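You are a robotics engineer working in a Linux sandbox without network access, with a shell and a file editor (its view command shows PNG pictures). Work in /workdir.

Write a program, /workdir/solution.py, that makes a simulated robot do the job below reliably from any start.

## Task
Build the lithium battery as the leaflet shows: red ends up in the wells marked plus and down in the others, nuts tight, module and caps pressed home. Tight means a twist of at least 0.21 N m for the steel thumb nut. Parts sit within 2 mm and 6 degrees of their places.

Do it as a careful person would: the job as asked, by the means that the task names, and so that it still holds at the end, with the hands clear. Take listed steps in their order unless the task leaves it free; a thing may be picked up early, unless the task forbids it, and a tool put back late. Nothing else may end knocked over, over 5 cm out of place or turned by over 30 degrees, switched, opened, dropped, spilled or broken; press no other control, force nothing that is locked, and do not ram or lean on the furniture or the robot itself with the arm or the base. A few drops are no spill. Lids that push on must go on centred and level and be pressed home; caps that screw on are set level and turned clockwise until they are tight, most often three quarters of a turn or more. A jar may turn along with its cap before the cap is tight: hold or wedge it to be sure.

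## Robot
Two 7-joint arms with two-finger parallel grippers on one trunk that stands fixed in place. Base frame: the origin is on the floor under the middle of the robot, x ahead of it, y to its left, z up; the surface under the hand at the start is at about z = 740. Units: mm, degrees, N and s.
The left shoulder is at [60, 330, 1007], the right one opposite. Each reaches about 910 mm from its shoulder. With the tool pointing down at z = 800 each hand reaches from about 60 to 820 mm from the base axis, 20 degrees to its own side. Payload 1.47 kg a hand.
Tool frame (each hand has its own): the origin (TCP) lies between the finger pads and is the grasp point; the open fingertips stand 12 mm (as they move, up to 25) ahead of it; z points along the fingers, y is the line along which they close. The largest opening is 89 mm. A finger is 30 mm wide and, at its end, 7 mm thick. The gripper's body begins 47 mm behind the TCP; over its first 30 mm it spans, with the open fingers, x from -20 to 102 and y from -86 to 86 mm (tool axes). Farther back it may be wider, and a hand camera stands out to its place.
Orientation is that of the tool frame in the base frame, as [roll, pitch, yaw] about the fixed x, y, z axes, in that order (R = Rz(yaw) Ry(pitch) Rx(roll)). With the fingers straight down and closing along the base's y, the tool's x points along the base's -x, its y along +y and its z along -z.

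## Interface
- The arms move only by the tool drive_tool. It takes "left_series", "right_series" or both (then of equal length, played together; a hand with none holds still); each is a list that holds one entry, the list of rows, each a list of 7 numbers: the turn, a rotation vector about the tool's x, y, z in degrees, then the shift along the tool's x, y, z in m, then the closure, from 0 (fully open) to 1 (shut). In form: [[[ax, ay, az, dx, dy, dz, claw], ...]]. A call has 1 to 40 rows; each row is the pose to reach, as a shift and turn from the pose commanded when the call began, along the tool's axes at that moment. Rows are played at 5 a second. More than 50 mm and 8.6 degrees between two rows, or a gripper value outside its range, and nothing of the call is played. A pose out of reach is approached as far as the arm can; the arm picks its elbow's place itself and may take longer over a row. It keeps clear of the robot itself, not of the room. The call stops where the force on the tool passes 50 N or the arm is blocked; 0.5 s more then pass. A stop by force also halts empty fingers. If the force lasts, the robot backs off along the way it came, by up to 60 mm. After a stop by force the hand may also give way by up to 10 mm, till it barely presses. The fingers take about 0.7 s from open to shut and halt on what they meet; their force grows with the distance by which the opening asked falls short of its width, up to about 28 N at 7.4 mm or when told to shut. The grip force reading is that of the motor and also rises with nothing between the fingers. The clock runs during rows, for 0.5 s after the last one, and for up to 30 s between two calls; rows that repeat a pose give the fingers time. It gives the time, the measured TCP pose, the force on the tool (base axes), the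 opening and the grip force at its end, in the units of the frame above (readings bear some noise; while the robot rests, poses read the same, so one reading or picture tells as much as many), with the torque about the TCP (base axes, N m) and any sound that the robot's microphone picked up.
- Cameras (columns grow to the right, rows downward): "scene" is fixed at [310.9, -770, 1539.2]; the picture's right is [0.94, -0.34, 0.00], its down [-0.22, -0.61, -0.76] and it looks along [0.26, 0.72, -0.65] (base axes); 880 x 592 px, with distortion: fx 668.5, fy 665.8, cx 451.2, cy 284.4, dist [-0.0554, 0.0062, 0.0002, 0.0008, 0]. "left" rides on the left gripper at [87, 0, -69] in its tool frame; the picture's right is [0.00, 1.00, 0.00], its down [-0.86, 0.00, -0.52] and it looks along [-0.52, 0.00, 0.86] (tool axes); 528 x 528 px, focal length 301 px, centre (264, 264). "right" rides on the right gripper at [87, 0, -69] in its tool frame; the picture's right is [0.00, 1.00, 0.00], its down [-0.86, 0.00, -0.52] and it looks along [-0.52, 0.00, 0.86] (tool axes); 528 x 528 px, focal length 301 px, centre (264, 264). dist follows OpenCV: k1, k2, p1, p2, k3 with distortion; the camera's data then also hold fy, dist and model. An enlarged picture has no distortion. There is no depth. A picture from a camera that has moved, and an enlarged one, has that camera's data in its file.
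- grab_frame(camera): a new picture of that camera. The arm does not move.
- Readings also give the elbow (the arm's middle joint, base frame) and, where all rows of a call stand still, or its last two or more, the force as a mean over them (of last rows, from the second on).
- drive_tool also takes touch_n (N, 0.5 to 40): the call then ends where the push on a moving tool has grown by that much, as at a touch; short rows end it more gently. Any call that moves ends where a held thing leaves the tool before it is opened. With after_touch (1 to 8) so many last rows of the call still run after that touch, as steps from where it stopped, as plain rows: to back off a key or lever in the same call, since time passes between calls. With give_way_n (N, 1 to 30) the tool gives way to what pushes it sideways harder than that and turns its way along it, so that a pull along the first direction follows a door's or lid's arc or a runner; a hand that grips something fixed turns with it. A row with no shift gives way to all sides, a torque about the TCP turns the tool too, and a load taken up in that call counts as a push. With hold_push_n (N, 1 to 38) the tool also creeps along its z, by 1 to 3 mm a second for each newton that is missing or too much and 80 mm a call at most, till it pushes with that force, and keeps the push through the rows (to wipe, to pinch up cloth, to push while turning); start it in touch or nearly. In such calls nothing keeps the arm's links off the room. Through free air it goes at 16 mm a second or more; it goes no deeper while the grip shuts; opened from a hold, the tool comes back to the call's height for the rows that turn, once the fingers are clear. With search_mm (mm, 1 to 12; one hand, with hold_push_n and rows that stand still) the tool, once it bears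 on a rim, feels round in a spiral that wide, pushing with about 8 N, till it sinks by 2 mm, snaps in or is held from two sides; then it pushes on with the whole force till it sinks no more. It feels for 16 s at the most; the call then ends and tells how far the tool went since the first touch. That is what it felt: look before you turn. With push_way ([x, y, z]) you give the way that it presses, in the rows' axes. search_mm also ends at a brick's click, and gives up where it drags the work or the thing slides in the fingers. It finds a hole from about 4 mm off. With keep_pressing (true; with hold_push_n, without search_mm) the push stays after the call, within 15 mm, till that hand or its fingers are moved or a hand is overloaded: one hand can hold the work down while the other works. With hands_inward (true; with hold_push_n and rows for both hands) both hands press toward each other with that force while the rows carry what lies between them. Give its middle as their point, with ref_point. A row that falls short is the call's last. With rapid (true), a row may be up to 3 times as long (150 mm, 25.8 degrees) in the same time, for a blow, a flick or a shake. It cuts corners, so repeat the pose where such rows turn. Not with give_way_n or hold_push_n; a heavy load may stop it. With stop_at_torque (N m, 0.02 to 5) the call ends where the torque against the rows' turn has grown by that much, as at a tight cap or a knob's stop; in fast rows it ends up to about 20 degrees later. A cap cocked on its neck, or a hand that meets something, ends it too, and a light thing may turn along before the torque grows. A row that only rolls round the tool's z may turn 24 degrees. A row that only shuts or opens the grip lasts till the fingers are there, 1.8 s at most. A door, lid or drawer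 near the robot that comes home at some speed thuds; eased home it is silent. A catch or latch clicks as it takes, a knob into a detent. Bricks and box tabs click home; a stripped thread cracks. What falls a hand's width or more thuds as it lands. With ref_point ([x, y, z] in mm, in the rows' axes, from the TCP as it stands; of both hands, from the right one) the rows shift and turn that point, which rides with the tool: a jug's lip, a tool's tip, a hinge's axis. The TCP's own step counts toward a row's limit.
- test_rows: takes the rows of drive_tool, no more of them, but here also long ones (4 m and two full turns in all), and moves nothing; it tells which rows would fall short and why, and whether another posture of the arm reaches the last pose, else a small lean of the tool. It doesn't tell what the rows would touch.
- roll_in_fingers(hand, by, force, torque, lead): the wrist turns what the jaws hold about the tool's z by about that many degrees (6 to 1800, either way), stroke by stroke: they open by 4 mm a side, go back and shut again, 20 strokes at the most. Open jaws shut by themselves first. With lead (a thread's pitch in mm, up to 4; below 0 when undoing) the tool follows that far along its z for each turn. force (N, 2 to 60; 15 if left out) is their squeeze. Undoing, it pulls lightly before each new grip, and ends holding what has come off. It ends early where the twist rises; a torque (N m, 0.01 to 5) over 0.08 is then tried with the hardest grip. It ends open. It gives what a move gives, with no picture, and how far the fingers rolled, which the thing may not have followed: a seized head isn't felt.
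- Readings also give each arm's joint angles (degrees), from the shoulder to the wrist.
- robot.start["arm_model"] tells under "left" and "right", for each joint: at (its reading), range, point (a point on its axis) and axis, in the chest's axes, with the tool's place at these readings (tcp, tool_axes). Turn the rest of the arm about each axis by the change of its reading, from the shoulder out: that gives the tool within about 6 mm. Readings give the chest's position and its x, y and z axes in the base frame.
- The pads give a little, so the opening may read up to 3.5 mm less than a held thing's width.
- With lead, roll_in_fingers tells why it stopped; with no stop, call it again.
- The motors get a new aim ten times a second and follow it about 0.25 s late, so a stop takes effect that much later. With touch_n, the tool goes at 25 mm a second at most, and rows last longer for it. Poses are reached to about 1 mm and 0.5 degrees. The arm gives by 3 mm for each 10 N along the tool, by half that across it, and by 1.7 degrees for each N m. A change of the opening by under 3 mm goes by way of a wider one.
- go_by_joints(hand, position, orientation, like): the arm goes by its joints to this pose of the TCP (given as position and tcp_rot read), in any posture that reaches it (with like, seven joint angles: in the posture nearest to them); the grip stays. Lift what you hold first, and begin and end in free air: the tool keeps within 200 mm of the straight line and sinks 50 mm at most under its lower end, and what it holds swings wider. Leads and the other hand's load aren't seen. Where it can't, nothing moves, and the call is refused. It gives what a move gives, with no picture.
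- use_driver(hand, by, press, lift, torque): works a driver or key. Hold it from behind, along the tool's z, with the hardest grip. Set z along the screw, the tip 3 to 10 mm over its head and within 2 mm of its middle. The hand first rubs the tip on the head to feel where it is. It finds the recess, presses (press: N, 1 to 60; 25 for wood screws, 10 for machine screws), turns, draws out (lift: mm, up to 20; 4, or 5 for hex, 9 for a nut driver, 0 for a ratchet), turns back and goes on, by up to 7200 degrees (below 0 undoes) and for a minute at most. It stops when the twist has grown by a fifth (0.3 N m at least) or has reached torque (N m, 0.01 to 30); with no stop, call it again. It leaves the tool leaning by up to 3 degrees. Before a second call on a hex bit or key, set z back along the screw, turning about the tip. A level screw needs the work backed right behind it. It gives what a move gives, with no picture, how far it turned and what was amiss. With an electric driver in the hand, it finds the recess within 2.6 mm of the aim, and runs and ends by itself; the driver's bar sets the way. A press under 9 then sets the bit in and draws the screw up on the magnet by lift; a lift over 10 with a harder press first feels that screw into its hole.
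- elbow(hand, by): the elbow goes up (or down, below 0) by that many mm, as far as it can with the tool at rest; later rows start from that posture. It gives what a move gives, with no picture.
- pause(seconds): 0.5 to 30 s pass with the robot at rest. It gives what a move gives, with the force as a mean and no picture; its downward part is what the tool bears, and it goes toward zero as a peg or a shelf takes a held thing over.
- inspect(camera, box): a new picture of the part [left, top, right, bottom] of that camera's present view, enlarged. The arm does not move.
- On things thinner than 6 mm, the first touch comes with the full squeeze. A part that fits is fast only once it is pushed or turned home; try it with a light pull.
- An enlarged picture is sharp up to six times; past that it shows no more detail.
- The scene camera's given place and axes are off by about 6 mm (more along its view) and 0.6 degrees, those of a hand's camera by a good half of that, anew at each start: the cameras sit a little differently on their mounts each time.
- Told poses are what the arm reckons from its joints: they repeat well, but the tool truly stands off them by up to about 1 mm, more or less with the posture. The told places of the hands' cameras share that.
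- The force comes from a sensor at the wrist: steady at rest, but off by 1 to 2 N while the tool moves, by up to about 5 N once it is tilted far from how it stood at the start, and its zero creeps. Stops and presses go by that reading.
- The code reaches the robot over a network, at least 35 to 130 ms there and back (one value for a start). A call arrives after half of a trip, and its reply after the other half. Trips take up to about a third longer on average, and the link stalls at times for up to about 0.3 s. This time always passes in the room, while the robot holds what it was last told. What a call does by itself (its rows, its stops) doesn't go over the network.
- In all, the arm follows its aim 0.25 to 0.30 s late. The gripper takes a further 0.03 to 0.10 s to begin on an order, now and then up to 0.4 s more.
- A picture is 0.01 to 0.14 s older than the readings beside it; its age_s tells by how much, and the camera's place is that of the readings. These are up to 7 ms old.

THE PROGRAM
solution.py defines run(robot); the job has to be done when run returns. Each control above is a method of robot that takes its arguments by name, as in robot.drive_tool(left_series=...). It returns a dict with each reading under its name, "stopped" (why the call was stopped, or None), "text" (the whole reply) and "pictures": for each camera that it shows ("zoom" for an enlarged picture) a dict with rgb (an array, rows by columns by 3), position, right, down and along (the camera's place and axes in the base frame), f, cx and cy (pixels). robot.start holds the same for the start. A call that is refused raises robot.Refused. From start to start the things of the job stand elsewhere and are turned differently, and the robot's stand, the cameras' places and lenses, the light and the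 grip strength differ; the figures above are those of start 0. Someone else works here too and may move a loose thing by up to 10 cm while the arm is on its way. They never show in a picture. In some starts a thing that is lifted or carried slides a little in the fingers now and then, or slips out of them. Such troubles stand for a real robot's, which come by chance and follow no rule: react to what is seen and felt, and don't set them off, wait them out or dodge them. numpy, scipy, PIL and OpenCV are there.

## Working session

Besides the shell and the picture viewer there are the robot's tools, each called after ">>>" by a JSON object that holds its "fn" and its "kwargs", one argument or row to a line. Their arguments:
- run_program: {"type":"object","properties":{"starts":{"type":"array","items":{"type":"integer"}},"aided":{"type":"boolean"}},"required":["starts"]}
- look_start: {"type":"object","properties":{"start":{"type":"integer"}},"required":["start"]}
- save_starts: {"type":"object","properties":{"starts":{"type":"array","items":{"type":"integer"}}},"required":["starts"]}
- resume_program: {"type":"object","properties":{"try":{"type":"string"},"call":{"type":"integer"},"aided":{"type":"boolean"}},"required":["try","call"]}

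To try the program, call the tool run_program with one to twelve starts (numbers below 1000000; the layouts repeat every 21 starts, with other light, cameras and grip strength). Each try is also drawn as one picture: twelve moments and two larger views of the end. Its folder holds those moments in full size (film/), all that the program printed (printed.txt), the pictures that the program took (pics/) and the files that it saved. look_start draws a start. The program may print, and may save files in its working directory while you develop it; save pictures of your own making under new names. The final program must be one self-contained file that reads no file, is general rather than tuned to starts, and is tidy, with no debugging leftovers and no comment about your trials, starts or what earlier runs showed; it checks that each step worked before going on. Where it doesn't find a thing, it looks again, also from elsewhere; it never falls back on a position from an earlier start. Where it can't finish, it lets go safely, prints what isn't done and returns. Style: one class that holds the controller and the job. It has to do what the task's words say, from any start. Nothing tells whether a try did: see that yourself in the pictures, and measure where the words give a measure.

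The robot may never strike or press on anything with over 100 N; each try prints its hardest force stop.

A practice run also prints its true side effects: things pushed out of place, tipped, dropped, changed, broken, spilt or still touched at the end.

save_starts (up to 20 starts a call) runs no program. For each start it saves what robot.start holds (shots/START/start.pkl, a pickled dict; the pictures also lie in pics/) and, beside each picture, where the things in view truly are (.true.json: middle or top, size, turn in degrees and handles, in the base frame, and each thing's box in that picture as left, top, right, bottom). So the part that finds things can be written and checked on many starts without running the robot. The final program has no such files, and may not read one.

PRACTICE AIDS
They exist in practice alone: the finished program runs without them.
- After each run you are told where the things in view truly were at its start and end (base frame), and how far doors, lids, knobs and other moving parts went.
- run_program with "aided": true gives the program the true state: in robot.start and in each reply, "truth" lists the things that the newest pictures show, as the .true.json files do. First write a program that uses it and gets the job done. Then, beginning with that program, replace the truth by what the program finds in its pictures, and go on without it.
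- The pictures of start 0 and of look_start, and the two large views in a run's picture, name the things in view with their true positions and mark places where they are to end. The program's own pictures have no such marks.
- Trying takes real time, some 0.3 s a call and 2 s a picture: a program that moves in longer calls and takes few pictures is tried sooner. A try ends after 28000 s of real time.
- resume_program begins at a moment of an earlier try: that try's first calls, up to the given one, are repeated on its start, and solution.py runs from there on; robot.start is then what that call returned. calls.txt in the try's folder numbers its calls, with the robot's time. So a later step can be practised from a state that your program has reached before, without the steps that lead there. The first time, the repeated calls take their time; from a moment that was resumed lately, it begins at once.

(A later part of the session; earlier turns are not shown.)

>>> {"fn": "run_program", "kwargs": {
  "starts": [0,3,7,8,14,15,17,18,20,2,16,10],
  "aided": true
}}

```text
start 0: the program ran to its end; ended at 455 s after 378 calls; force stops 0; side effects: none; picture: runs/028_start0/film.png
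truly, at the start (base frame, mm): lithium cell middle [317.0, 301.0, 775.0], turned 61.0 degrees; lithium cell middle [598.0, 340.0, 775.0], turned -16.0 degrees; lithium cell middle [415.0, 162.0, 786.0], turned 25.0 degrees; lithium cell middle [481.0, 286.0, 786.0], turned -166.0 degrees; lithium cell middle [669.0, 363.0, 775.0], turned -80.0 degrees; lithium cell middle [481.0, 162.0, 786.0], turned 51.0 degrees; lithium cell middle [539.0, 372.0, 756.0], turned 179.0 degrees; lithium cell middle [547.0, 224.0, 786.0], turned 44.0 degrees; lithium cell middle [547.0, 162.0, 786.0], turned -51.0 degrees; lithium cell middle [741.0, 247.0, 756.0], turned -91.0 degrees; lithium cell middle [613.0, 224.0, 786.0], turned -3.0 degrees; lithium cell middle [747.0, 200.0, 756.0], turned -90.0 degrees; cell divider middle [520.0, -239.0, 784.0], turned 0.0 degrees; contact lid middle [439.0, -56.0, 765.0], turned 96.0 degrees; steel thumb nut middle [734.0, -381.0, 751.0], turned -111.0 degrees; steel thumb nut middle [701.0, -282.0, 751.0], turned 64.0 degrees
truly, at the end (base frame, mm): lithium cell middle [317.0, 301.0, 775.0], turned 61.0 degrees; lithium cell middle [598.0, 340.0, 775.0], turned -16.0 degrees; lithium cell middle [415.0, 162.0, 786.0], turned 25.0 degrees; lithium cell middle [481.0, 286.0, 786.0], turned -166.0 degrees; lithium cell middle [669.0, 363.0, 775.0], turned -80.0 degrees; lithium cell middle [481.0, 162.0, 786.0], turned 51.0 degrees; lithium cell middle [539.0, 372.0, 756.0], turned 179.0 degrees; lithium cell middle [547.0, 224.0, 786.0], turned 44.0 degrees; lithium cell middle [547.0, 162.0, 786.0], turned -51.0 degrees; lithium cell middle [741.0, 247.0, 756.0], turned -91.0 degrees; lithium cell middle [613.0, 224.0, 786.0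], turned -3.0 degrees; lithium cell middle [747.0, 200.0, 756.0], turned -90.0 degrees; cell divider middle [646.0, -194.0, 760.0], turned 54.0 degrees; contact lid middle [439.0, -56.0, 765.0], turned 96.0 degrees; steel thumb nut middle [734.0, -381.0, 751.0], turned -111.0 degrees; steel thumb nut middle [701.0, -282.0, 751.0], turned 64.0 degrees
Trouble: dropped on purpose
Trouble: no hand can get at the divider
Trouble: no hand can get at the divider
Trouble: no hand can get at the divider
Trouble: no hand can get at the divider
Trouble: no hand can get at the divider
Trouble: no hand can get at the divider
Trouble: no hand can get at the divider
Trouble: no hand can get at the divider
Stopped, as a step failed again and again.  Not done: div (2 x), drop (1 x), shove (1 x)

start 3: the program ran to its end; ended at 2016 s after 1340 calls; force stops 0; side effects: none; picture: runs/028_start3/film.png
truly, at the start (base frame, mm): lithium cell middle [560.0, 383.0, 756.0], turned -180.0 degrees; lithium cell middle [575.0, 250.0, 786.0], turned -136.0 degrees; lithium cell middle [315.0, 162.0, 786.0], turned 25.0 degrees; lithium cell middle [381.0, 286.0, 786.0], turned -166.0 degrees; lithium cell middle [253.0, 228.0, 786.0], turned 145.0 degrees; lithium cell middle [381.0, 162.0, 786.0], turned 51.0 degrees; lithium cell middle [610.0, 91.0, 775.0], turned -15.0 degrees; lithium cell middle [447.0, 224.0, 786.0], turned 44.0 degrees; lithium cell middle [447.0, 162.0, 786.0], turned -51.0 degrees; lithium cell middle [405.0, 360.0, 775.0], turned -85.0 degrees; lithium cell middle [513.0, 224.0, 786.0], turned -3.0 degrees; lithium cell middle [332.0, 355.0, 775.0], turned 22.0 degrees; cell divider middle [420.0, -239.0, 784.0], turned 0.0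 degrees; contact lid middle [325.0, -39.0, 765.0], turned -90.0 degrees; steel thumb nut middle [370.0, -451.0, 751.0], turned 17.0 degrees; steel thumb nut middle [612.0, -102.0, 751.0], turned 75.0 degrees
truly, at the end (base frame, mm): lithium cell middle [560.0, 383.0, 756.0], turned -180.0 degrees; lithium cell middle [575.0, 250.0, 786.0], turned -136.0 degrees; lithium cell middle [315.0, 162.0, 786.0], turned 25.0 degrees; lithium cell middle [381.0, 286.0, 786.0], turned -166.0 degrees; lithium cell middle [253.0, 228.0, 786.0], turned 145.0 degrees; lithium cell middle [381.0, 162.0, 786.0], turned 51.0 degrees; lithium cell middle [610.0, 91.0, 775.0], turned -15.0 degrees; lithium cell middle [447.0, 224.0, 786.0], turned 44.0 degrees; lithium cell middle [447.0, 162.0, 786.0], turned -51.0 degrees; lithium cell middle [405.0, 360.0, 775.0], turned -85.0 degrees; lithium cell middle [513.0, 224.0, 786.0], turned -3.0 degrees; lithium cell middle [332.0, 355.0, 775.0], turned 22.0 degrees; cell divider middle [567.0, -204.0, 764.0], turned 28.0 degrees; contact lid middle [325.0, -39.0, 765.0], turned -90.0 degrees; steel thumb nut middle [370.0, -451.0, 751.0], turned 17.0 degrees; steel thumb nut middle [612.0, -102.0, 751.0], turned 75.0 degrees
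Trouble: dropped on purpose
Trouble: the red cap is not where it was
Trouble: the red cap is not where it was
Trouble: the red cap is not where it was
Trouble: no hand can get at the divider
Trouble: the red cap is not where it was
Trouble: the red cap is not where it was
Trouble: the red cap is not where it was
Trouble: no hand can get at the divider
Trouble: the red cap is not where it was
Trouble: the red cap is not where it was
Trouble: the red cap is not where it was
Trouble: no hand can get at the divider
Trouble: the red cap is not where it was
Trouble: the red cap is not where it was
Trouble: the red cap is not where it was
Trouble: no hand can get at the divider
Trouble: the red cap is not where it was
Trouble: the red cap is not where it was
Trouble: the red cap is not where it was
Trouble: no hand can get at the divider
Trouble: the red cap is not where it was
Trouble: the red cap is not where it was
Trouble: the red cap is not where it was
Trouble: no hand can get at the divider
Trouble: the red cap is not where it was
Trouble: the red cap is not where it was
Trouble: the red cap is not where it was
Trouble: no hand can get at the divider
Trouble: the red cap is not where it was
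Trouble: the red cap is not where it was
Trouble: the red cap is not where it was
Trouble: no hand can get at the divider
Trouble: the red cap is not where it was
Trouble: the red cap is not where it was
Trouble: the red cap is not where it was
Stopped, as a step failed again and again.  Not done: div (2 x), drop (1 x), shove (1 x)

start 7: the program ran to its end; ended at 798 s after 490 calls; force stops 0; side effects: none; picture: runs/028_start7/film.png
truly, at the start (base frame, mm): lithium cell middle [481.0, 291.0, 775.0], turned -61.0 degrees; lithium cell middle [457.0, 214.0, 786.0], turned -55.0 degrees; lithium cell middle [515.0, 112.0, 786.0], turned 25.0 degrees; lithium cell middle [581.0, 236.0, 786.0], turned -166.0 degrees; lithium cell middle [697.0, 327.0, 775.0], turned -24.0 degrees; lithium cell middle [581.0, 112.0, 786.0], turned 51.0 degrees; lithium cell middle [623.0, 334.0, 775.0], turned -108.0 degrees; lithium cell middle [647.0, 174.0, 786.0], turned 44.0 degrees; lithium cell middle [647.0, 112.0, 786.0], turned -51.0 degrees; lithium cell middle [802.0, 165.0, 775.0], turned 22.0 degrees; lithium cell middle [713.0, 174.0, 786.0], turned -3.0 degrees; lithium cell middle [775.0, 239.0, 786.0], turned 5.0 degrees; cell divider middle [620.0, -289.0, 784.0], turned 0.0 degrees; contact lid middle [525.0, -89.0, 765.0], turned -90.0 degrees; steel thumb nut middle [773.0, -291.0, 762.0], turned -162.0 degrees; steel thumb nut middle [672.0, -478.0, 751.0], turned 2.0 degrees
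truly, at the end (base frame, mm): lithium cell middle [481.0, 291.0, 775.0], turned -61.0 degrees; lithium cell middle [457.0, 214.0, 786.0], turned -55.0 degrees; lithium cell middle [515.0, 112.0, 786.0], turned 25.0 degrees; lithium cell middle [581.0, 236.0, 786.0], turned -166.0 degrees; lithium cell middle [697.0, 327.0, 775.0], turned -24.0 degrees; lithium cell middle [581.0, 112.0, 786.0], turned 51.0 degrees; lithium cell middle [623.0, 334.0, 775.0], turned -108.0 degrees; lithium cell middle [647.0, 174.0, 786.0], turned 44.0 degrees; lithium cell middle [647.0, 112.0, 786.0], turned -51.0 degrees; lithium cell middle [802.0, 165.0, 775.0], turned 22.0 degrees; lithium cell middle [713.0, 174.0, 786.0], turned -3.0 degrees; lithium cell middle [775.0, 239.0, 786.0], turned 5.0 degrees; cell divider middle [685.0, -88.0, 793.0], turned 90.0 degrees; contact lid middle [525.0, -89.0, 765.0], turned -90.0 degrees; steel thumb nut middle [773.0, -291.0, 762.0], turned -162.0 degrees; steel thumb nut middle [672.0, -478.0, 751.0], turned 2.0 degrees
Trouble: dropped on purpose
Trouble: no way was found to bring the divider to its place
Trouble: no way was found to bring the divider to its place
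Trouble: the cell is not where it was
Trouble: dropped on purpose

start 8: the program ran to its end; ended at 761 s after 440 calls; force stops 0; side effects: none; picture: runs/028_start8/film.png
truly, at the start (base frame, mm): lithium cell middle [574.0, 269.0, 786.0], turned -26.0 degrees; lithium cell middle [274.0, 285.0, 786.0], turned -151.0 degrees; lithium cell middle [315.0, 162.0, 786.0], turned 25.0 degrees; lithium cell middle [381.0, 286.0, 786.0], turned -166.0 degrees; lithium cell middle [243.0, 141.0, 786.0], turned 1.0 degrees; lithium cell middle [381.0, 162.0, 786.0], turned 51.0 degrees; lithium cell middle [649.0, 132.0, 756.0], turned 91.0 degrees; lithium cell middle [447.0, 224.0, 786.0], turned 44.0 degrees; lithium cell middle [447.0, 162.0, 786.0], turned -51.0 degrees; lithium cell middle [596.0, 197.0, 775.0], turned -6.0 degrees; lithium cell middle [513.0, 224.0, 786.0], turned -3.0 degrees; lithium cell middle [302.0, 348.0, 775.0], turned -133.0 degrees; cell divider middle [420.0, -239.0, 784.0], turned 0.0 degrees; contact lid middle [325.0, -39.0, 765.0], turned -90.0 degrees; steel thumb nut middle [405.0, -457.0, 751.0], turned 81.0 degrees; steel thumb nut middle [263.0, -262.0, 762.0], turned -167.0 degrees
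truly, at the end (base frame, mm): lithium cell middle [574.0, 269.0, 786.0], turned -26.0 degrees; lithium cell middle [274.0, 285.0, 786.0], turned -151.0 degrees; lithium cell middle [315.0, 162.0, 786.0], turned 25.0 degrees; lithium cell middle [381.0, 286.0, 786.0], turned -166.0 degrees; lithium cell middle [243.0, 141.0, 786.0], turned 1.0 degrees; lithium cell middle [381.0, 162.0, 786.0], turned 51.0 degrees; lithium cell middle [650.0, 166.0, 756.0], turned -92.0 degrees; lithium cell middle [447.0, 224.0, 786.0], turned 44.0 degrees; lithium cell middle [447.0, 162.0, 786.0], turned -51.0 degrees; lithium cell middle [596.0, 197.0, 775.0], turned -6.0 degrees; lithium cell middle [513.0, 224.0, 786.0], turned -3.0 degrees; lithium cell middle [302.0, 348.0, 775.0], turned -133.0 degrees; cell divider middle [485.0, -39.0, 793.0], turned -90.0 degrees; contact lid middle [325.0, -39.0, 765.0], turned -90.0 degrees; steel thumb nut middle [405.0, -457.0, 751.0], turned 81.0 degrees; steel thumb nut middle [263.0, -262.0, 762.0], turned -167.0 degrees
Trouble: dropped on purpose
Trouble: the divider does not go into its slots
Trouble: dropped on purpose
Trouble: shoved

start 14: the program ran to its end; ended at 430 s after 250 calls; force stops 0; side effects: none; picture: runs/028_start14/film.png
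truly, at the start (base frame, mm): lithium cell middle [279.0, 346.0, 775.0], turned 71.0 degrees; lithium cell middle [254.0, 272.0, 786.0], turned -94.0 degrees; lithium cell middle [315.0, 162.0, 786.0], turned 25.0 degrees; lithium cell middle [381.0, 286.0, 786.0], turned -166.0 degrees; lithium cell middle [608.0, 211.0, 775.0], turned -161.0 degrees; lithium cell middle [381.0, 162.0, 786.0], turned 51.0 degrees; lithium cell middle [485.0, 353.0, 775.0], turned 20.0 degrees; lithium cell middle [447.0, 224.0, 786.0], turned 44.0 degrees; lithium cell middle [447.0, 162.0, 786.0], turned -51.0 degrees; lithium cell middle [551.0, 284.0, 786.0], turned -21.0 degrees; lithium cell middle [513.0, 224.0, 786.0], turned -3.0 degrees; lithium cell middle [608.0, -17.0, 775.0], turned 142.0 degrees; cell divider middle [420.0, -239.0, 784.0], turned 0.0 degrees; contact lid middle [325.0, -39.0, 765.0], turned -90.0 degrees; steel thumb nut middle [591.0, -78.0, 753.0], turned -71.0 degrees; steel thumb nut middle [394.0, -417.0, 754.0], turned -179.0 degrees
truly, at the end (base frame, mm): lithium cell middle [279.0, 346.0, 775.0], turned 71.0 degrees; lithium cell middle [254.0, 272.0, 786.0], turned -94.0 degrees; lithium cell middle [315.0, 162.0, 786.0], turned 25.0 degrees; lithium cell middle [381.0, 286.0, 786.0], turned -166.0 degrees; lithium cell middle [608.0, 211.0, 775.0], turned -161.0 degrees; lithium cell middle [381.0, 162.0, 786.0], turned 51.0 degrees; lithium cell middle [485.0, 353.0, 775.0], turned 20.0 degrees; lithium cell middle [447.0, 224.0, 786.0], turned 44.0 degrees; lithium cell middle [447.0, 162.0, 786.0], turned -51.0 degrees; lithium cell middle [551.0, 284.0, 786.0], turned -21.0 degrees; lithium cell middle [513.0, 224.0, 786.0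], turned -3.0 degrees; lithium cell middle [608.0, -17.0, 775.0], turned 142.0 degrees; cell divider middle [485.0, -39.0, 793.0], turned 90.0 degrees; contact lid middle [325.0, -39.0, 765.0], turned -90.0 degrees; steel thumb nut middle [591.0, -78.0, 753.0], turned -71.0 degrees; steel thumb nut middle [394.0, -417.0, 754.0], turned -179.0 degrees
Trouble: dropped on purpose
Trouble: dropped on purpose

start 15: the program ran to its end; ended at 561 s after 330 calls; force stops 0; side effects: none; picture: runs/028_start15/film.png
truly, at the start (base frame, mm): lithium cell middle [739.0, 392.0, 775.0], turned 133.0 degrees; lithium cell middle [842.0, 210.0, 756.0], turned 89.0 degrees; lithium cell middle [515.0, 212.0, 786.0], turned 25.0 degrees; lithium cell middle [581.0, 336.0, 786.0], turned -166.0 degrees; lithium cell middle [760.0, 276.0, 786.0], turned -95.0 degrees; lithium cell middle [581.0, 212.0, 786.0], turned 51.0 degrees; lithium cell middle [605.0, 418.0, 775.0], turned -153.0 degrees; lithium cell middle [647.0, 274.0, 786.0], turned 44.0 degrees; lithium cell middle [647.0, 212.0, 786.0], turned -51.0 degrees; lithium cell middle [536.0, 443.0, 756.0], turned -1.0 degrees; lithium cell middle [713.0, 274.0, 786.0], turned -3.0 degrees; lithium cell middle [447.0, 301.0, 786.0], turned 77.0 degrees; cell divider middle [620.0, -189.0, 784.0], turned 0.0 degrees; contact lid middle [525.0, 11.0, 765.0], turned -90.0 degrees; steel thumb nut middle [508.0, -392.0, 751.0], turned -125.0 degrees; steel thumb nut middle [646.0, -253.0, 762.0], turned -154.0 degrees
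truly, at the end (base frame, mm): lithium cell middle [739.0, 392.0, 775.0], turned 133.0 degrees; lithium cell middle [842.0, 210.0, 756.0], turned 89.0 degrees; lithium cell middle [515.0, 212.0, 786.0], turned 25.0 degrees; lithium cell middle [581.0, 336.0, 786.0], turned -166.0 degrees; lithium cell middle [760.0, 276.0, 786.0], turned -95.0 degrees; lithium cell middle [581.0, 212.0, 786.0], turned 51.0 degrees; lithium cell middle [605.0, 418.0, 775.0], turned -153.0 degrees; lithium cell middle [647.0, 274.0, 786.0], turned 44.0 degrees; lithium cell middle [647.0, 212.0, 786.0], turned -51.0 degrees; lithium cell middle [567.0, 443.0, 756.0], turned 180.0 degrees; lithium cell middle [713.0, 274.0, 786.0], turned -3.0 degrees; lithium cell middle [447.0, 301.0, 786.0], turned 77.0 degrees; cell divider middle [685.0, 11.0, 793.0], turned -90.0 degrees; contact lid middle [525.0, 11.0, 765.0], turned -90.0 degrees; steel thumb nut middle [508.0, -392.0, 751.0], turned -125.0 degrees; steel thumb nut middle [646.0, -253.0, 762.0], turned -154.0 degrees
Trouble: dropped on purpose
Trouble: the divider is not where it was
Trouble: shoved

start 17: the program ran to its end; ended at 907 s after 590 calls; force stops 0; side effects: none; picture: runs/028_start17/film.png
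truly, at the start (base frame, mm): lithium cell middle [488.0, 390.0, 756.0], turned -2.0 degrees; lithium cell middle [685.0, 363.0, 775.0], turned 48.0 degrees; lithium cell middle [515.0, 162.0, 786.0], turned 25.0 degrees; lithium cell middle [581.0, 286.0, 786.0], turned -166.0 degrees; lithium cell middle [581.0, 224.0, 786.0], turned -137.0 degrees; lithium cell middle [581.0, 162.0, 786.0], turned 51.0 degrees; lithium cell middle [680.0, 306.0, 786.0], turned 102.0 degrees; lithium cell middle [647.0, 224.0, 786.0], turned 44.0 degrees; lithium cell middle [647.0, 162.0, 786.0], turned -51.0 degrees; lithium cell middle [574.0, 342.0, 775.0], turned 94.0 degrees; lithium cell middle [713.0, 224.0, 786.0], turned -3.0 degrees; lithium cell middle [455.0, 174.0, 786.0], turned 57.0 degrees; cell divider middle [620.0, -239.0, 784.0], turned 0.0 degrees; contact lid middle [497.0, -36.0, 765.0], turned -77.0 degrees; steel thumb nut middle [795.0, -128.0, 751.0], turned -73.0 degrees; steel thumb nut middle [496.0, -433.0, 751.0], turned 20.0 degrees
truly, at the end (base frame, mm): lithium cell middle [517.0, 390.0, 756.0], turned 0.0 degrees; lithium cell middle [685.0, 363.0, 775.0], turned 48.0 degrees; lithium cell middle [515.0, 162.0, 786.0], turned 25.0 degrees; lithium cell middle [581.0, 286.0, 786.0], turned -166.0 degrees; lithium cell middle [581.0, 224.0, 786.0], turned -137.0 degrees; lithium cell middle [581.0, 162.0, 786.0], turned 51.0 degrees; lithium cell middle [680.0, 306.0, 786.0], turned 102.0 degrees; lithium cell middle [647.0, 224.0, 786.0], turned 44.0 degrees; lithium cell middle [647.0, 162.0, 786.0], turned -51.0 degrees; lithium cell middle [574.0, 342.0, 775.0], turned 94.0 degrees; lithium cell middle [713.0, 224.0, 786.0], turned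 -3.0 degrees; lithium cell middle [455.0, 174.0, 786.0], turned 57.0 degrees; cell divider middle [685.0, -39.0, 793.0], turned 90.0 degrees; contact lid middle [497.0, -36.0, 765.0], turned -78.0 degrees; steel thumb nut middle [795.0, -128.0, 751.0], turned -73.0 degrees; steel thumb nut middle [496.0, -433.0, 751.0], turned 20.0 degrees
Trouble: dropped on purpose
Trouble: no way was found to bring the divider to its place
Trouble: no way was found to bring the divider to its place
Trouble: the fingers did not close on the divider
Trouble: the divider is not where it was
Trouble: the divider is not where it was
Trouble: the divider is not where it was
Trouble: shoved

start 18: the program ran to its end; ended at 480 s after 381 calls; force stops 0; side effects: none; picture: runs/028_start18/film.png
truly, at the start (base frame, mm): lithium cell middle [316.0, 285.0, 775.0], turned -1.0 degrees; lithium cell middle [699.0, 98.0, 775.0], turned -78.0 degrees; lithium cell middle [415.0, 212.0, 786.0], turned 25.0 degrees; lithium cell middle [481.0, 336.0, 786.0], turned -166.0 degrees; lithium cell middle [699.0, 157.0, 775.0], turned 24.0 degrees; lithium cell middle [481.0, 212.0, 786.0], turned 51.0 degrees; lithium cell middle [445.0, 400.0, 775.0], turned 46.0 degrees; lithium cell middle [547.0, 274.0, 786.0], turned 44.0 degrees; lithium cell middle [547.0, 212.0, 786.0], turned -51.0 degrees; lithium cell middle [737.0, 300.0, 756.0], turned 91.0 degrees; lithium cell middle [613.0, 274.0, 786.0], turned -3.0 degrees; lithium cell middle [475.0, 149.0, 786.0], turned -59.0 degrees; cell divider middle [520.0, -189.0, 784.0], turned 0.0 degrees; contact lid middle [357.0, 11.0, 765.0], turned -91.0 degrees; steel thumb nut middle [515.0, -366.0, 754.0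], turned -179.0 degrees; steel thumb nut middle [708.0, -190.0, 751.0], turned 25.0 degrees
truly, at the end (base frame, mm): lithium cell middle [316.0, 285.0, 775.0], turned -1.0 degrees; lithium cell middle [699.0, 98.0, 775.0], turned -78.0 degrees; lithium cell middle [415.0, 212.0, 786.0], turned 25.0 degrees; lithium cell middle [481.0, 336.0, 786.0], turned -166.0 degrees; lithium cell middle [699.0, 157.0, 775.0], turned 24.0 degrees; lithium cell middle [481.0, 212.0, 786.0], turned 51.0 degrees; lithium cell middle [445.0, 400.0, 775.0], turned 46.0 degrees; lithium cell middle [547.0, 274.0, 786.0], turned 44.0 degrees; lithium cell middle [547.0, 212.0, 786.0], turned -51.0 degrees; lithium cell middle [737.0, 300.0, 756.0], turned 91.0 degrees; lithium cell middle [613.0, 274.0, 786.0], turned -3.0 degrees; lithium cell middle [475.0, 149.0, 786.0], turned -59.0 degrees; cell divider middle [638.0, -141.0, 762.0], turned 35.0 degrees; contact lid middle [357.0, 11.0, 765.0], turned -91.0 degrees; steel thumb nut middle [515.0, -366.0, 754.0], turned -179.0 degrees; steel thumb nut middle [708.0, -190.0, 751.0], turned 25.0 degrees
Trouble: dropped on purpose
Trouble: no hand can get at the divider
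Trouble: no hand can get at the divider
Trouble: no hand can get at the divider
Trouble: no hand can get at the divider
Trouble: no hand can get at the divider
Trouble: no hand can get at the divider
Trouble: no hand can get at the divider
Trouble: no hand can get at the divider
Stopped, as a step failed again and again.  Not done: div (2 x), drop (1 x), shove (1 x)

start 20: the program ran to its end; ended at 466 s after 381 calls; force stops 0; side effects: none; picture: runs/028_start20/film.png
truly, at the start (base frame, mm): lithium cell middle [536.0, 476.0, 775.0], turned -101.0 degrees; lithium cell middle [438.0, 352.0, 786.0], turned 21.0 degrees; lithium cell middle [465.0, 262.0, 786.0], turned 25.0 degrees; lithium cell middle [531.0, 386.0, 786.0], turned -166.0 degrees; lithium cell middle [474.0, 453.0, 775.0], turned -126.0 degrees; lithium cell middle [531.0, 262.0, 786.0], turned 51.0 degrees; lithium cell middle [707.0, 259.0, 786.0], turned -109.0 degrees; lithium cell middle [597.0, 324.0, 786.0], turned 44.0 degrees; lithium cell middle [597.0, 262.0, 786.0], turned -51.0 degrees; lithium cell middle [722.0, 463.0, 775.0], turned -76.0 degrees; lithium cell middle [663.0, 324.0, 786.0], turned -3.0 degrees; lithium cell middle [416.0, 445.0, 775.0], turned 49.0 degrees; cell divider middle [570.0, -139.0, 784.0], turned 0.0 degrees; contact lid middle [475.0, 61.0, 765.0], turned -90.0 degrees; steel thumb nut middle [421.0, -140.0, 762.0], turned 9.0 degrees; steel thumb nut middle [611.0, -181.0, 762.0], turned -68.0 degrees
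truly, at the end (base frame, mm): lithium cell middle [536.0, 476.0, 775.0], turned -101.0 degrees; lithium cell middle [438.0, 352.0, 786.0], turned 21.0 degrees; lithium cell middle [465.0, 262.0, 786.0], turned 25.0 degrees; lithium cell middle [531.0, 386.0, 786.0], turned -166.0 degrees; lithium cell middle [474.0, 453.0, 775.0], turned -126.0 degrees; lithium cell middle [531.0, 262.0, 786.0], turned 51.0 degrees; lithium cell middle [707.0, 259.0, 786.0], turned -109.0 degrees; lithium cell middle [597.0, 324.0, 786.0], turned 44.0 degrees; lithium cell middle [597.0, 262.0, 786.0], turned -51.0 degrees; lithium cell middle [722.0, 463.0, 775.0], turned -76.0 degrees; lithium cell middle [663.0, 324.0, 786.0], turned -3.0 degrees; lithium cell middle [416.0, 445.0, 775.0], turned 49.0 degrees; cell divider middle [728.0, -108.0, 756.0], turned 51.0 degrees; contact lid middle [475.0, 61.0, 765.0], turned -90.0 degrees; steel thumb nut middle [421.0, -140.0, 762.0], turned 9.0 degrees; steel thumb nut middle [611.0, -181.0, 762.0], turned -68.0 degrees
Trouble: dropped on purpose
Trouble: no hand can get at the divider
Trouble: no hand can get at the divider
Trouble: no hand can get at the divider
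Trouble: no hand can get at the divider
Trouble: no hand can get at the divider
Trouble: no hand can get at the divider
Trouble: no hand can get at the divider
Trouble: no hand can get at the divider
Stopped, as a step failed again and again.  Not done: div (2 x), drop (1 x), shove (1 x)

start 2: the program ran to its end; ended at 1201 s after 655 calls; force stops 1, the hardest at 50 N; side effects: none; picture: runs/028_start2/film.png
truly, at the start (base frame, mm): lithium cell middle [395.0, 319.0, 775.0], turned 33.0 degrees; lithium cell middle [273.0, 157.0, 775.0], turned 135.0 degrees; lithium cell middle [365.0, 112.0, 786.0], turned 25.0 degrees; lithium cell middle [431.0, 236.0, 786.0], turned -166.0 degrees; lithium cell middle [515.0, 303.0, 775.0], turned 116.0 degrees; lithium cell middle [431.0, 112.0, 786.0], turned 51.0 degrees; lithium cell middle [299.0, 245.0, 786.0], turned -116.0 degrees; lithium cell middle [497.0, 174.0, 786.0], turned 44.0 degrees; lithium cell middle [497.0, 112.0, 786.0], turned -51.0 degrees; lithium cell middle [334.0, 303.0, 775.0], turned -33.0 degrees; lithium cell middle [563.0, 174.0, 786.0], turned -3.0 degrees; lithium cell middle [648.0, 122.0, 775.0], turned -90.0 degrees; cell divider middle [470.0, -289.0, 784.0], turned 0.0 degrees; contact lid middle [375.0, -89.0, 765.0], turned -90.0 degrees; steel thumb nut middle [417.0, -461.0, 752.0], turned 163.0 degrees; steel thumb nut middle [612.0, -467.0, 751.0], turned 137.0 degrees
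truly, at the end (base frame, mm): lithium cell middle [395.0, 319.0, 775.0], turned 33.0 degrees; lithium cell middle [273.0, 157.0, 775.0], turned 135.0 degrees; lithium cell middle [365.0, 112.0, 786.0], turned 25.0 degrees; lithium cell middle [431.0, 236.0, 786.0], turned -166.0 degrees; lithium cell middle [515.0, 303.0, 775.0], turned 116.0 degrees; lithium cell middle [431.0, 112.0, 786.0], turned 51.0 degrees; lithium cell middle [299.0, 245.0, 786.0], turned -116.0 degrees; lithium cell middle [497.0, 174.0, 786.0], turned 44.0 degrees; lithium cell middle [497.0, 112.0, 786.0], turned -51.0 degrees; lithium cell middle [334.0, 303.0, 775.0], turned -33.0 degrees; lithium cell middle [563.0, 174.0, 786.0], turned -3.0 degrees; lithium cell middle [648.0, 122.0, 775.0], turned -90.0 degrees; cell divider middle [535.0, -88.0, 793.0], turned 90.0 degrees; contact lid middle [375.0, -89.0, 765.0], turned -90.0 degrees; steel thumb nut middle [417.0, -461.0, 752.0], turned 162.0 degrees; steel thumb nut middle [612.0, -467.0, 751.0], turned 137.0 degrees
Trouble: dropped on purpose
Trouble: the module is not where it was
Trouble: the black cap is not where it was
Trouble: the module is not where it was
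Trouble: the black cap is not where it was
Trouble: the module is not where it was
Trouble: the black cap is not where it was
Trouble: no free way leads to [ 500. -346. 1240.]
Trouble: the divider slipped out of the fingers
Trouble: no free way leads to [ 479. -354. 1177.]
Trouble: no free way leads to [587. -63. 963.]
Trouble: the right hand was stopped: stopped in row 1 (right hand): the force on the tool passed its limit at 50 N (the readings are from after the stop); the commanded pose is now the measured one
Trouble: the divider is not where it was
Trouble: the left hand cannot reach [ 470. -290.  856.]

start 16: the program ran to its end; ended at 484 s after 385 calls; force stops 0; side effects: none; picture: runs/028_start16/film.png
truly, at the start (base frame, mm): lithium cell middle [573.0, 242.0, 786.0], turned 34.0 degrees; lithium cell middle [269.0, 356.0, 775.0], turned -7.0 degrees; lithium cell middle [315.0, 162.0, 786.0], turned 25.0 degrees; lithium cell middle [381.0, 286.0, 786.0], turned -166.0 degrees; lithium cell middle [384.0, 363.0, 775.0], turned -127.0 degrees; lithium cell middle [381.0, 162.0, 786.0], turned 51.0 degrees; lithium cell middle [504.0, 371.0, 775.0], turned 6.0 degrees; lithium cell middle [447.0, 224.0, 786.0], turned 44.0 degrees; lithium cell middle [447.0, 162.0, 786.0], turned -51.0 degrees; lithium cell middle [596.0, 154.0, 775.0], turned 152.0 degrees; lithium cell middle [513.0, 224.0, 786.0], turned -3.0 degrees; lithium cell middle [253.0, 170.0, 786.0], turned 5.0 degrees; cell divider middle [420.0, -239.0, 784.0], turned 0.0 degrees; contact lid middle [325.0, -39.0, 765.0], turned -90.0 degrees; steel thumb nut middle [228.0, -153.0, 751.0], turned 117.0 degrees; steel thumb nut middle [291.0, -417.0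, 751.0], turned 51.0 degrees
truly, at the end (base frame, mm): lithium cell middle [573.0, 242.0, 786.0], turned 34.0 degrees; lithium cell middle [269.0, 356.0, 775.0], turned -7.0 degrees; lithium cell middle [315.0, 162.0, 786.0], turned 25.0 degrees; lithium cell middle [381.0, 286.0, 786.0], turned -166.0 degrees; lithium cell middle [384.0, 363.0, 775.0], turned -127.0 degrees; lithium cell middle [381.0, 162.0, 786.0], turned 51.0 degrees; lithium cell middle [504.0, 371.0, 775.0], turned 6.0 degrees; lithium cell middle [447.0, 224.0, 786.0], turned 44.0 degrees; lithium cell middle [447.0, 162.0, 786.0], turned -51.0 degrees; lithium cell middle [596.0, 154.0, 775.0], turned 152.0 degrees; lithium cell middle [513.0, 224.0, 786.0], turned -3.0 degrees; lithium cell middle [253.0, 170.0, 786.0], turned 5.0 degrees; cell divider middle [550.0, -197.0, 760.0], turned 33.0 degrees; contact lid middle [325.0, -39.0, 765.0], turned -90.0 degrees; steel thumb nut middle [228.0, -153.0, 751.0], turned 117.0 degrees; steel thumb nut middle [291.0, -417.0, 751.0], turned 51.0 degrees
Trouble: dropped on purpose
Trouble: no hand can get at the divider
Trouble: no hand can get at the divider
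Trouble: no hand can get at the divider
Trouble: no hand can get at the divider
Trouble: no hand can get at the divider
Trouble: no hand can get at the divider
Trouble: no hand can get at the divider
Trouble: no hand can get at the divider
Stopped, as a step failed again and again.  Not done: div (2 x), drop (1 x), shove (1 x)

start 10: the program ran to its end; ended at 470 s after 284 calls; force stops 0; side effects: none; picture: runs/028_start10/film.png
truly, at the start (base frame, mm): lithium cell middle [661.0, 315.0, 775.0], turned 67.0 degrees; lithium cell middle [447.0, 310.0, 775.0], turned -159.0 degrees; lithium cell middle [415.0, 112.0, 786.0], turned 25.0 degrees; lithium cell middle [481.0, 236.0, 786.0], turned -166.0 degrees; lithium cell middle [708.0, 8.0, 775.0], turned 5.0 degrees; lithium cell middle [481.0, 112.0, 786.0], turned 51.0 degrees; lithium cell middle [672.0, 233.0, 786.0], turned -122.0 degrees; lithium cell middle [547.0, 174.0, 786.0], turned 44.0 degrees; lithium cell middle [547.0, 112.0, 786.0], turned -51.0 degrees; lithium cell middle [699.0, 111.0, 775.0], turned -178.0 degrees; lithium cell middle [613.0, 174.0, 786.0], turned -3.0 degrees; lithium cell middle [319.0, 70.0, 775.0], turned 141.0 degrees; cell divider middle [520.0, -289.0, 784.0], turned 0.0 degrees; contact lid middle [425.0, -89.0, 765.0], turned -90.0 degrees; steel thumb nut middle [371.0, -290.0, 762.0], turned 13.0 degrees; steel thumb nut middle [415.0, -442.0, 762.0], turned -65.0 degrees
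truly, at the end (base frame, mm): lithium cell middle [661.0, 315.0, 775.0], turned 67.0 degrees; lithium cell middle [447.0, 310.0, 775.0], turned -159.0 degrees; lithium cell middle [415.0, 112.0, 786.0], turned 25.0 degrees; lithium cell middle [481.0, 236.0, 786.0], turned -166.0 degrees; lithium cell middle [708.0, 8.0, 775.0], turned 5.0 degrees; lithium cell middle [481.0, 112.0, 786.0], turned 51.0 degrees; lithium cell middle [672.0, 233.0, 786.0], turned -122.0 degrees; lithium cell middle [547.0, 174.0, 786.0], turned 44.0 degrees; lithium cell middle [547.0, 112.0, 786.0], turned -51.0 degrees; lithium cell middle [699.0, 111.0, 775.0], turned -178.0 degrees; lithium cell middle [613.0, 174.0, 786.0], turned -3.0 degrees; lithium cell middle [319.0, 70.0, 775.0], turned 141.0 degrees; cell divider middle [585.0, -88.0, 793.0], turned 90.0 degrees; contact lid middle [425.0, -89.0, 765.0], turned -90.0 degrees; steel thumb nut middle [371.0, -290.0, 762.0], turned 13.0 degrees; steel thumb nut middle [415.0, -442.0, 762.0], turned -65.0 degrees
Trouble: the divider slipped out of the fingers
Trouble: the divider is not where it was
Trouble: the divider is not where it was
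```

```bash
cd /workdir; for s in 0 3 18 20 16 7 8 14 15 17 2 10; do echo "--- $s"; grep -E "^(DROP|DIV|TAKE|PLAN|!!|SHOVE|EXAMINED div)" runs/028_start$s/trace.txt | sed -e 's/array//g' -e "s/'name': 'cell divider', //" -e "s/'size': [^]]*], //" -e "s/, 'box.*//" | cut -c1-230 | awk '!/^DIV/ || c++<3' | awk '!s[$0]++' | head -$([ $s = 2 -o $s = 17 -o $s = 7 ] && echo 18 || echo 9); done
```

```text
--- 0
DIV [(([ 521., -238.,  784.]), ([ 0.,  1., -0.]), ([-1.,  0.,  0.]))] [{'centre': [520.0, -239.0, 784.0], 'yaw': 0.0, 'tilt': 0, 'foot_top_z': [751.0, 817.0]}]
PLAN divider right final=True cost0.1 [ 521. -238.  784.]->[585. -38. 799.] lean 0/0 w2 grip[ 0.  -0.  37.4] 0.9s
TAKE right 2 [-0. -0. 37.] lean 0.0 ()
DROP 0 11 29 [  45. -162.   65.] [-0.8 -0.6]
!! RECOVER dropped on purpose
DIV [(([ 648., -194.,  760.]), ([-0.23,  0.01, -0.97]), ([-0.58, -0.8 ,  0.13]))] [{'centre': [646.0, -194.0, 760.0], 'yaw': 54.0, 'tilt': 80, 'foot_top_z': [740.0, 780.0]}]
EXAMINED divider [ 647.4 -194.1  760.2] t80 q0.94
!! RECOVER no hand can get at the divider
DIV [(([ 648., -194.,  760.]), ([-0.23,  0.  , -0.97]), ([-0.58, -0.8 ,  0.13]))] [{'centre': [646.0, -194.0, 760.0], 'yaw': 54.0, 'tilt': 80, 'foot_top_z': [740.0, 780.0]}]
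--- 3
DIV [(([ 420., -239.,  784.]), ([-0., -1., -0.]), ([ 1., -0., -0.]))] [{'centre': [420.0, -239.0, 784.0], 'yaw': 0.0, 'tilt': 0, 'foot_top_z': [751.0, 817.0]}]
PLAN divider right final=True cost0.2 [ 420. -239.  784.]->[485. -39. 799.] lean 0/0 w2 grip[ 0.  -0.  37.4] 0.9s
TAKE right 2 [-0. -0. 37.] lean 0.0 ()
DROP 0 12 29 [  57. -155.   65.] [-0.78 -0.63]
!! RECOVER dropped on purpose
DIV [(([ 566., -204.,  764.]), ([-0.05, -0.24, -0.97]), ([ 0.87,  0.46, -0.16]))] [{'centre': [567.0, -204.0, 764.0], 'yaw': 28.0, 'tilt': 80, 'foot_top_z': [740.0, 787.0]}]
EXAMINED divider [ 567.  -204.1  764.5] t101 q0.92
DIV [(([ 567., -204.,  765.]), ([0.05, 0.24, 0.97]), ([ 0.87,  0.46, -0.17]))] [{'centre': [567.0, -204.0, 764.0], 'yaw': 28.0, 'tilt': 80, 'foot_top_z': [740.0, 787.0]}]
!! RECOVER no hand can get at the divider
--- 18
DIV [(([ 520., -190.,  784.]), ([-0., -1.,  0.]), ([ 1., -0., -0.]))] [{'centre': [520.0, -189.0, 784.0], 'yaw': 0.0, 'tilt': 0, 'foot_top_z': [751.0, 817.0]}]
PLAN divider right final=True cost0.1 [ 520. -190.  784.]->[584.  10. 799.] lean 0/0 w2 grip[ 0.  -0.  37.4] 0.8s
TAKE right 2 [-0. -0. 37.] lean 0.0 ()
DROP 0 11 29 [  47. -161.   65.] [-0.79 -0.61]
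!! RECOVER dropped on purpose
DIV [(([ 638., -142.,  762.]), ([-0.21, -0.02, -0.98]), ([ 0.8 ,  0.57, -0.18]))] [{'centre': [638.0, -141.0, 762.0], 'yaw': 35.0, 'tilt': 84, 'foot_top_z': [740.0, 784.0]}]
EXAMINED divider [ 638.9 -141.7  761.8] t96 q0.91
!! RECOVER no hand can get at the divider
DIV [(([ 638., -143.,  762.]), ([-0.21, -0.02, -0.98]), ([ 0.8 ,  0.57, -0.18]))] [{'centre': [638.0, -141.0, 762.0], 'yaw': 35.0, 'tilt': 84, 'foot_top_z': [740.0, 784.0]}]
--- 20
DIV [(([ 570., -139.,  784.]), ([-0., -1., -0.]), ([ 1., -0.,  0.]))] [{'centre': [570.0, -139.0, 784.0], 'yaw': 0.0, 'tilt': 0, 'foot_top_z': [751.0, 817.0]}]
PLAN divider right final=True cost0.5 [ 570. -139.  784.]->[636.  61. 799.] lean 8/7 w2 grip[-2.6  0.  39.1] 0.8s
TAKE right 2 [ 0.  3. 39.] lean 8.0 ()
DROP 0 14 30 [  68. -143.   63.] [-0.76 -0.65]
!! RECOVER dropped on purpose
DIV [(([ 728., -108.,  758.]), ([-0.22,  0.07, -0.97]), ([-0.62, -0.78,  0.08]))] [{'centre': [728.0, -108.0, 756.0], 'yaw': 51.0, 'tilt': 103, 'foot_top_z': [740.0, 772.0]}]
EXAMINED divider [ 728.3 -108.5  756.8] t103 q0.92
!! RECOVER no hand can get at the divider
DIV [(([ 728., -108.,  757.]), ([-0.23,  0.09, -0.97]), ([ 0.62,  0.78, -0.08]))] [{'centre': [728.0, -108.0, 756.0], 'yaw': 51.0, 'tilt': 103, 'foot_top_z': [740.0, 772.0]}]
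--- 16
DIV [(([ 421., -239.,  784.]), ([0., 1., 0.]), ([-1.,  0., -0.]))] [{'centre': [420.0, -239.0, 784.0], 'yaw': 0.0, 'tilt': 0, 'foot_top_z': [751.0, 817.0]}]
PLAN divider right final=True cost0.2 [ 421. -239.  784.]->[485. -39. 799.] lean 0/0 w2 grip[ 0.  -0.  37.4] 1.0s
TAKE right 2 [-0. -0. 37.] lean 0.0 ()
DROP 0 11 29 [  47. -161.   65.] [-0.8  -0.61]
!! RECOVER dropped on purpose
DIV [(([ 550., -197.,  759.]), ([-0.17, -0.05, -0.98]), ([ 0.83,  0.54, -0.17]))] [{'centre': [550.0, -197.0, 760.0], 'yaw': 33.0, 'tilt': 87, 'foot_top_z': [740.0, 780.0]}]
EXAMINED divider [ 550.9 -197.   760. ] t93 q0.98
!! RECOVER no hand can get at the divider
DIV [(([ 551., -198.,  760.]), ([-0.18, -0.05, -0.98]), ([ 0.83,  0.53, -0.18]))] [{'centre': [550.0, -197.0, 760.0], 'yaw': 33.0, 'tilt': 87, 'foot_top_z': [740.0, 780.0]}]
--- 7
DIV [(([ 620., -290.,  784.]), ([-0., -1.,  0.]), ([ 1., -0.,  0.]))] [{'centre': [620.0, -289.0, 784.0], 'yaw': 0.0, 'tilt': 0, 'foot_top_z': [751.0, 817.0]}]
PLAN divider right final=True cost0.8 [ 620. -290.  784.]->[685. -89. 799.] lean 0/0 w2 grip[ 0.  -0.  37.4] 0.4s
TAKE right 2 [-0. -0. 37.] lean 0.0 ()
DROP 0 9 21 [ -37. -123.  122.] [-0.82 -0.57]
!! RECOVER dropped on purpose
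DIV [(([ 617., -183.,  774.]), ([ 0.08, -0.01, -1.  ]), ([-0.73, -0.68, -0.05]))] [{'centre': [617.0, -181.0, 777.0], 'yaw': 42.0, 'tilt': 95, 'foot_top_z': [764.0, 791.0]}]
EXAMINED divider [ 617.8 -182.5  777.3] t95 q0.79
TAKE right 65.92037299207072 [-20. -80.  -2.] lean 5.0 (9,)
!! RECOVER no way was found to bring the divider to its place
TAKE right 65.91990813830911 [-20. -80.  -2.] lean 5.0 (9,)
TAKE right 65.92156156504039 [-21.  50.  -2.] lean 5.0 (9,)
PLAN divider left final=True cost5.9 [500. -89. 950.]->[685. -89. 799.] lean 22/23 w2 grip[15.3 -0.  50.2] 0.6s
TAKE left 2 [ 0. 33. 40.] lean 22.0 ()
PLAN divider right final=True cost0.9 [685. -88. 793.]->[685. -88. 799.] lean 0/0 w2 grip[ 0.  -0.  37.4] 0.6s
DROP 1 18 21 [ -42. -178.   66.] [-0.97 -0.24]
EXAMINED divider [ 645.6 -267.1  797.4] t4 q0.92
PLAN divider right final=True cost0.2 [ 646. -267.  797.]->[685. -88. 799.] lean 4/0 w2 grip[ 0.  -0.  37.4] 0.4s
TAKE right 2 [-0. -0. 37.] lean 4.0 ()
--- 8
DIV [(([ 419., -238.,  784.]), ([-0., -1.,  0.]), ([ 1., -0., -0.]))] [{'centre': [420.0, -239.0, 784.0], 'yaw': 0.0, 'tilt': 0, 'foot_top_z': [751.0, 817.0]}]
PLAN divider right final=True cost0.2 [ 419. -238.  784.]->[484. -38. 799.] lean 0/0 w2 grip[ 0.  -0.  37.4] 0.9s
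TAKE right 2 [-0. -0. 37.] lean 0.0 ()
DROP 0 16 29 [  81. -116.   65.] [-0.66 -0.75]
!! RECOVER dropped on purpose
DIV [(([ 579., -164.,  771.]), ([ 0.02, -0.  , -1.  ]), ([-0.57, -0.82, -0.01]))] [{'centre': [580.0, -165.0, 771.0], 'yaw': 55.0, 'tilt': 89, 'foot_top_z': [769.0, 774.0]}]
EXAMINED divider [ 579.5 -164.5  771.7] t90 q0.73
TAKE right 66.00789613563391 [ 23. -65.   0.] lean 1.0 (9,)
PLAN divider left final=True cost9.5 [500. -38. 950.]->[484. -38. 799.] lean 8/8 w2 grip[-47.    0.   45.6] 0.8s
--- 14
DIV [(([ 419., -239.,  784.]), ([-0.,  1., -0.]), ([-1., -0.,  0.]))] [{'centre': [420.0, -239.0, 784.0], 'yaw': 0.0, 'tilt': 0, 'foot_top_z': [751.0, 817.0]}]
PLAN divider right final=True cost0.2 [ 419. -239.  784.]->[484. -39. 799.] lean 0/0 w2 grip[ 0.  -0.  37.4] 0.9s
TAKE right 2 [-0. -0. 37.] lean 0.0 ()
DROP 0 10 29 [  35. -166.   65.] [-0.83 -0.56]
!! RECOVER dropped on purpose
DIV [(([ 515., -185.,  789.]), ([ 0.51, -0.64,  0.57]), ([ 0.84,  0.53, -0.16]))] [{'centre': [515.0, -185.0, 789.0], 'yaw': 32.0, 'tilt': 37, 'foot_top_z': [746.0, 832.0]}]
EXAMINED divider [ 514.8 -185.   788.3] t37 q0.97
PLAN divider right final=True cost3.9 [ 515. -185.  788.]->[484. -39. 799.] lean 39/8 w2 grip[ 2.7 -0.  42.1] 0.6s
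TAKE right 2 [-0. -3. 42.] lean 39.0 ()
--- 15
DIV [(([ 619., -188.,  784.]), ([0., 1., 0.]), ([-1.,  0.,  0.]))] [{'centre': [620.0, -189.0, 784.0], 'yaw': 0.0, 'tilt': 0, 'foot_top_z': [751.0, 817.0]}]
PLAN divider right final=True cost1.0 [ 619. -188.  784.]->[684.  12. 799.] lean 15/15 w2 grip[-5.2 -0.  40.1] 0.7s
TAKE right 2 [ 0.  5. 40.] lean 15.0 ()
DROP 0 10 30 [  30. -170.   69.] [-0.87 -0.48]
!! RECOVER dropped on purpose
DIV [(([ 709., -154.,  776.]), ([-0.01,  0.1 , -1.  ]), ([0.85, 0.53, 0.05]))] [{'centre': [710.0, -155.0, 774.0], 'yaw': 32.0, 'tilt': 85, 'foot_top_z': [766.0, 783.0]}]
EXAMINED divider [ 709.1 -154.4  774.4] t95 q0.83
TAKE right 65.94387290794832 [-21. -65.  -2.] lean 3.0 (9,)
PLAN divider left final=True cost0.5 [500.  11. 950.]->[684.  10. 799.] lean 8/8 w2 grip[-2.6  0.  39.1] 0.5s
--- 17
DIV [(([ 620., -239.,  784.]), ([-0., -1.,  0.]), ([ 1., -0.,  0.]))] [{'centre': [620.0, -239.0, 784.0], 'yaw': 0.0, 'tilt': 0, 'foot_top_z': [751.0, 817.0]}]
PLAN divider right final=True cost0.1 [ 620. -239.  784.]->[685. -39. 799.] lean 0/0 w2 grip[ 0.  -0.  37.4] 0.7s
TAKE right 2 [-0. -0. 37.] lean 0.0 ()
DROP 0 5 23 [ -24. -185.   65.] [-0.96 -0.29]
!! RECOVER dropped on purpose
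DIV [(([ 661., -221.,  767.]), ([-0.01, -0.48, -0.87]), ([ 1.  , -0.02,  0.  ]))] [{'centre': [662.0, -221.0, 767.0], 'yaw': -1.0, 'tilt': 62, 'foot_top_z': [751.0, 784.0]}]
EXAMINED divider [ 660.9 -221.6  768.1] t61 q0.94
TAKE right 2 [  0. -46.  48.] lean 61.0 (0,)
!! RECOVER no way was found to bring the divider to its place
DIV [(([ 662., -222.,  768.]), ([-0.  , -0.48, -0.88]), ([ 1.  , -0.02,  0.01]))] [{'centre': [662.0, -221.0, 767.0], 'yaw': -1.0, 'tilt': 62, 'foot_top_z': [751.0, 784.0]}]
TAKE right 58.80539579938648 [ -8. -65.   4.] lean 0.0 (9,)
!! RECOVER the fingers did not close on the divider
EXAMINED divider [ 664.6 -230.4  768.3] t88 q0.90
TAKE right 66.02991359831852 [-23.  80.   1.] lean 9.0 (9,)
PLAN divider left final=True cost1.4 [500. -38. 950.]->[685. -39. 799.] lean 15/15 w2 grip[ 5.2 -0.  40.1] 0.6s
TAKE left 2 [-0. -5. 40.] lean 15.0 ()
PLAN divider right final=True cost1.0 [684. -40. 793.]->[684. -40. 799.] lean 0/0 w2 grip[ 0.  -0.  37.4] 0.7s
!! RECOVER the divider is not where it was
--- 2
DIV [(([ 470., -290.,  784.]), ([ 0., -1.,  0.]), ([ 1.,  0., -0.]))] [{'centre': [470.0, -289.0, 784.0], 'yaw': 0.0, 'tilt': 0, 'foot_top_z': [751.0, 817.0]}]
PLAN divider right final=True cost0.1 [ 470. -290.  784.]->[535. -89. 799.] lean 0/0 w2 grip[ 0.  -0.  37.4] 0.9s
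TAKE right 2 [-0. -0. 37.] lean 0.0 ()
DROP 0 17 30 [  89. -108.   66.] [-0.64 -0.77]
!! RECOVER dropped on purpose
DIV [(([ 647., -214.,  767.]), ([-0.3 , -0.15, -0.94]), ([-0.09, -0.98,  0.18]))] [{'centre': [647.0, -214.0, 769.0], 'yaw': 85.0, 'tilt': 107, 'foot_top_z': [740.0, 798.0]}]
EXAMINED divider [ 646.8 -213.4  768.6] t72 q0.84
DIV [(([ 646., -214.,  769.]), ([-0.32, -0.15, -0.93]), ([-0.09, -0.98,  0.19]))] [{'centre': [647.0, -214.0, 769.0], 'yaw': 85.0, 'tilt': 107, 'foot_top_z': [740.0, 798.0]}]
TAKE right 63.37828299778615 [-13.  50.   4.] lean 11.0 (9,)
PLAN divider left final=True cost10.8 [501. -88. 950.]->[535. -89. 799.] lean 15/15 w2 grip[-42.9   0.   56.1] 0.6s
TAKE left 2 [ 0. 56. 43.] lean 15.0 ()
!! RECOVER the divider slipped out of the fingers
!! RECOVER no free way leads to [587. -63. 963.]
EXAMINED divider [487.8 -47.5 779.6] t89 q0.85
TAKE right 66.02333828147098 [-23.  80.   0.] lean 0.0 (9,)
!! RECOVER the right hand was stopped: stopped in row 1 (right hand): the force on the tool passed its limit at 50 N (the readings are from after the stop); the commanded pose is now the measured one
TAKE right 66.02337035343467 [-23. -50.   0.] lean 0.0 (9,)
PLAN divider left final=True cost1.3 [500. -89. 950.]->[535. -89. 799.] lean 0/0 w2 grip[ 0.  -0.  37.4] 0.6s
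--- 10
DIV [(([ 518., -289.,  784.]), ([ 0., -1., -0.]), ([1., 0., 0.]))] [{'centre': [520.0, -289.0, 784.0], 'yaw': 0.0, 'tilt': 0, 'foot_top_z': [751.0, 817.0]}]
PLAN divider right final=True cost0.1 [ 518. -289.  784.]->[584. -90. 799.] lean 0/0 w2 grip[ 0.  -0.  37.4] 0.8s
TAKE right 2 [-0. -0. 37.] lean 0.0 ()
!! RECOVER the divider slipped out of the fingers
DIV [(([ 527., -287.,  785.]), ([-0.  , -1.  ,  0.05]), ([ 1.  , -0.  ,  0.01]))] [{'centre': [528.0, -287.0, 784.0], 'yaw': 0.0, 'tilt': 3, 'foot_top_z': [751.0, 817.0]}]
EXAMINED divider [ 526.3 -287.1  784. ] t3 q0.97
PLAN divider right final=True cost4.3 [ 526. -287.  784.]->[585. -90. 799.] lean 3/0 w2 grip[ 0.  -0.  37.4] 0.8s
TAKE right 2 [-0. -0. 37.] lean 3.0 ()
PLAN divider right final=True cost0.1 [583. -89. 793.]->[583. -89. 799.] lean 0/0 w2 grip[ 0.  -0.  37.4] 0.9s
```

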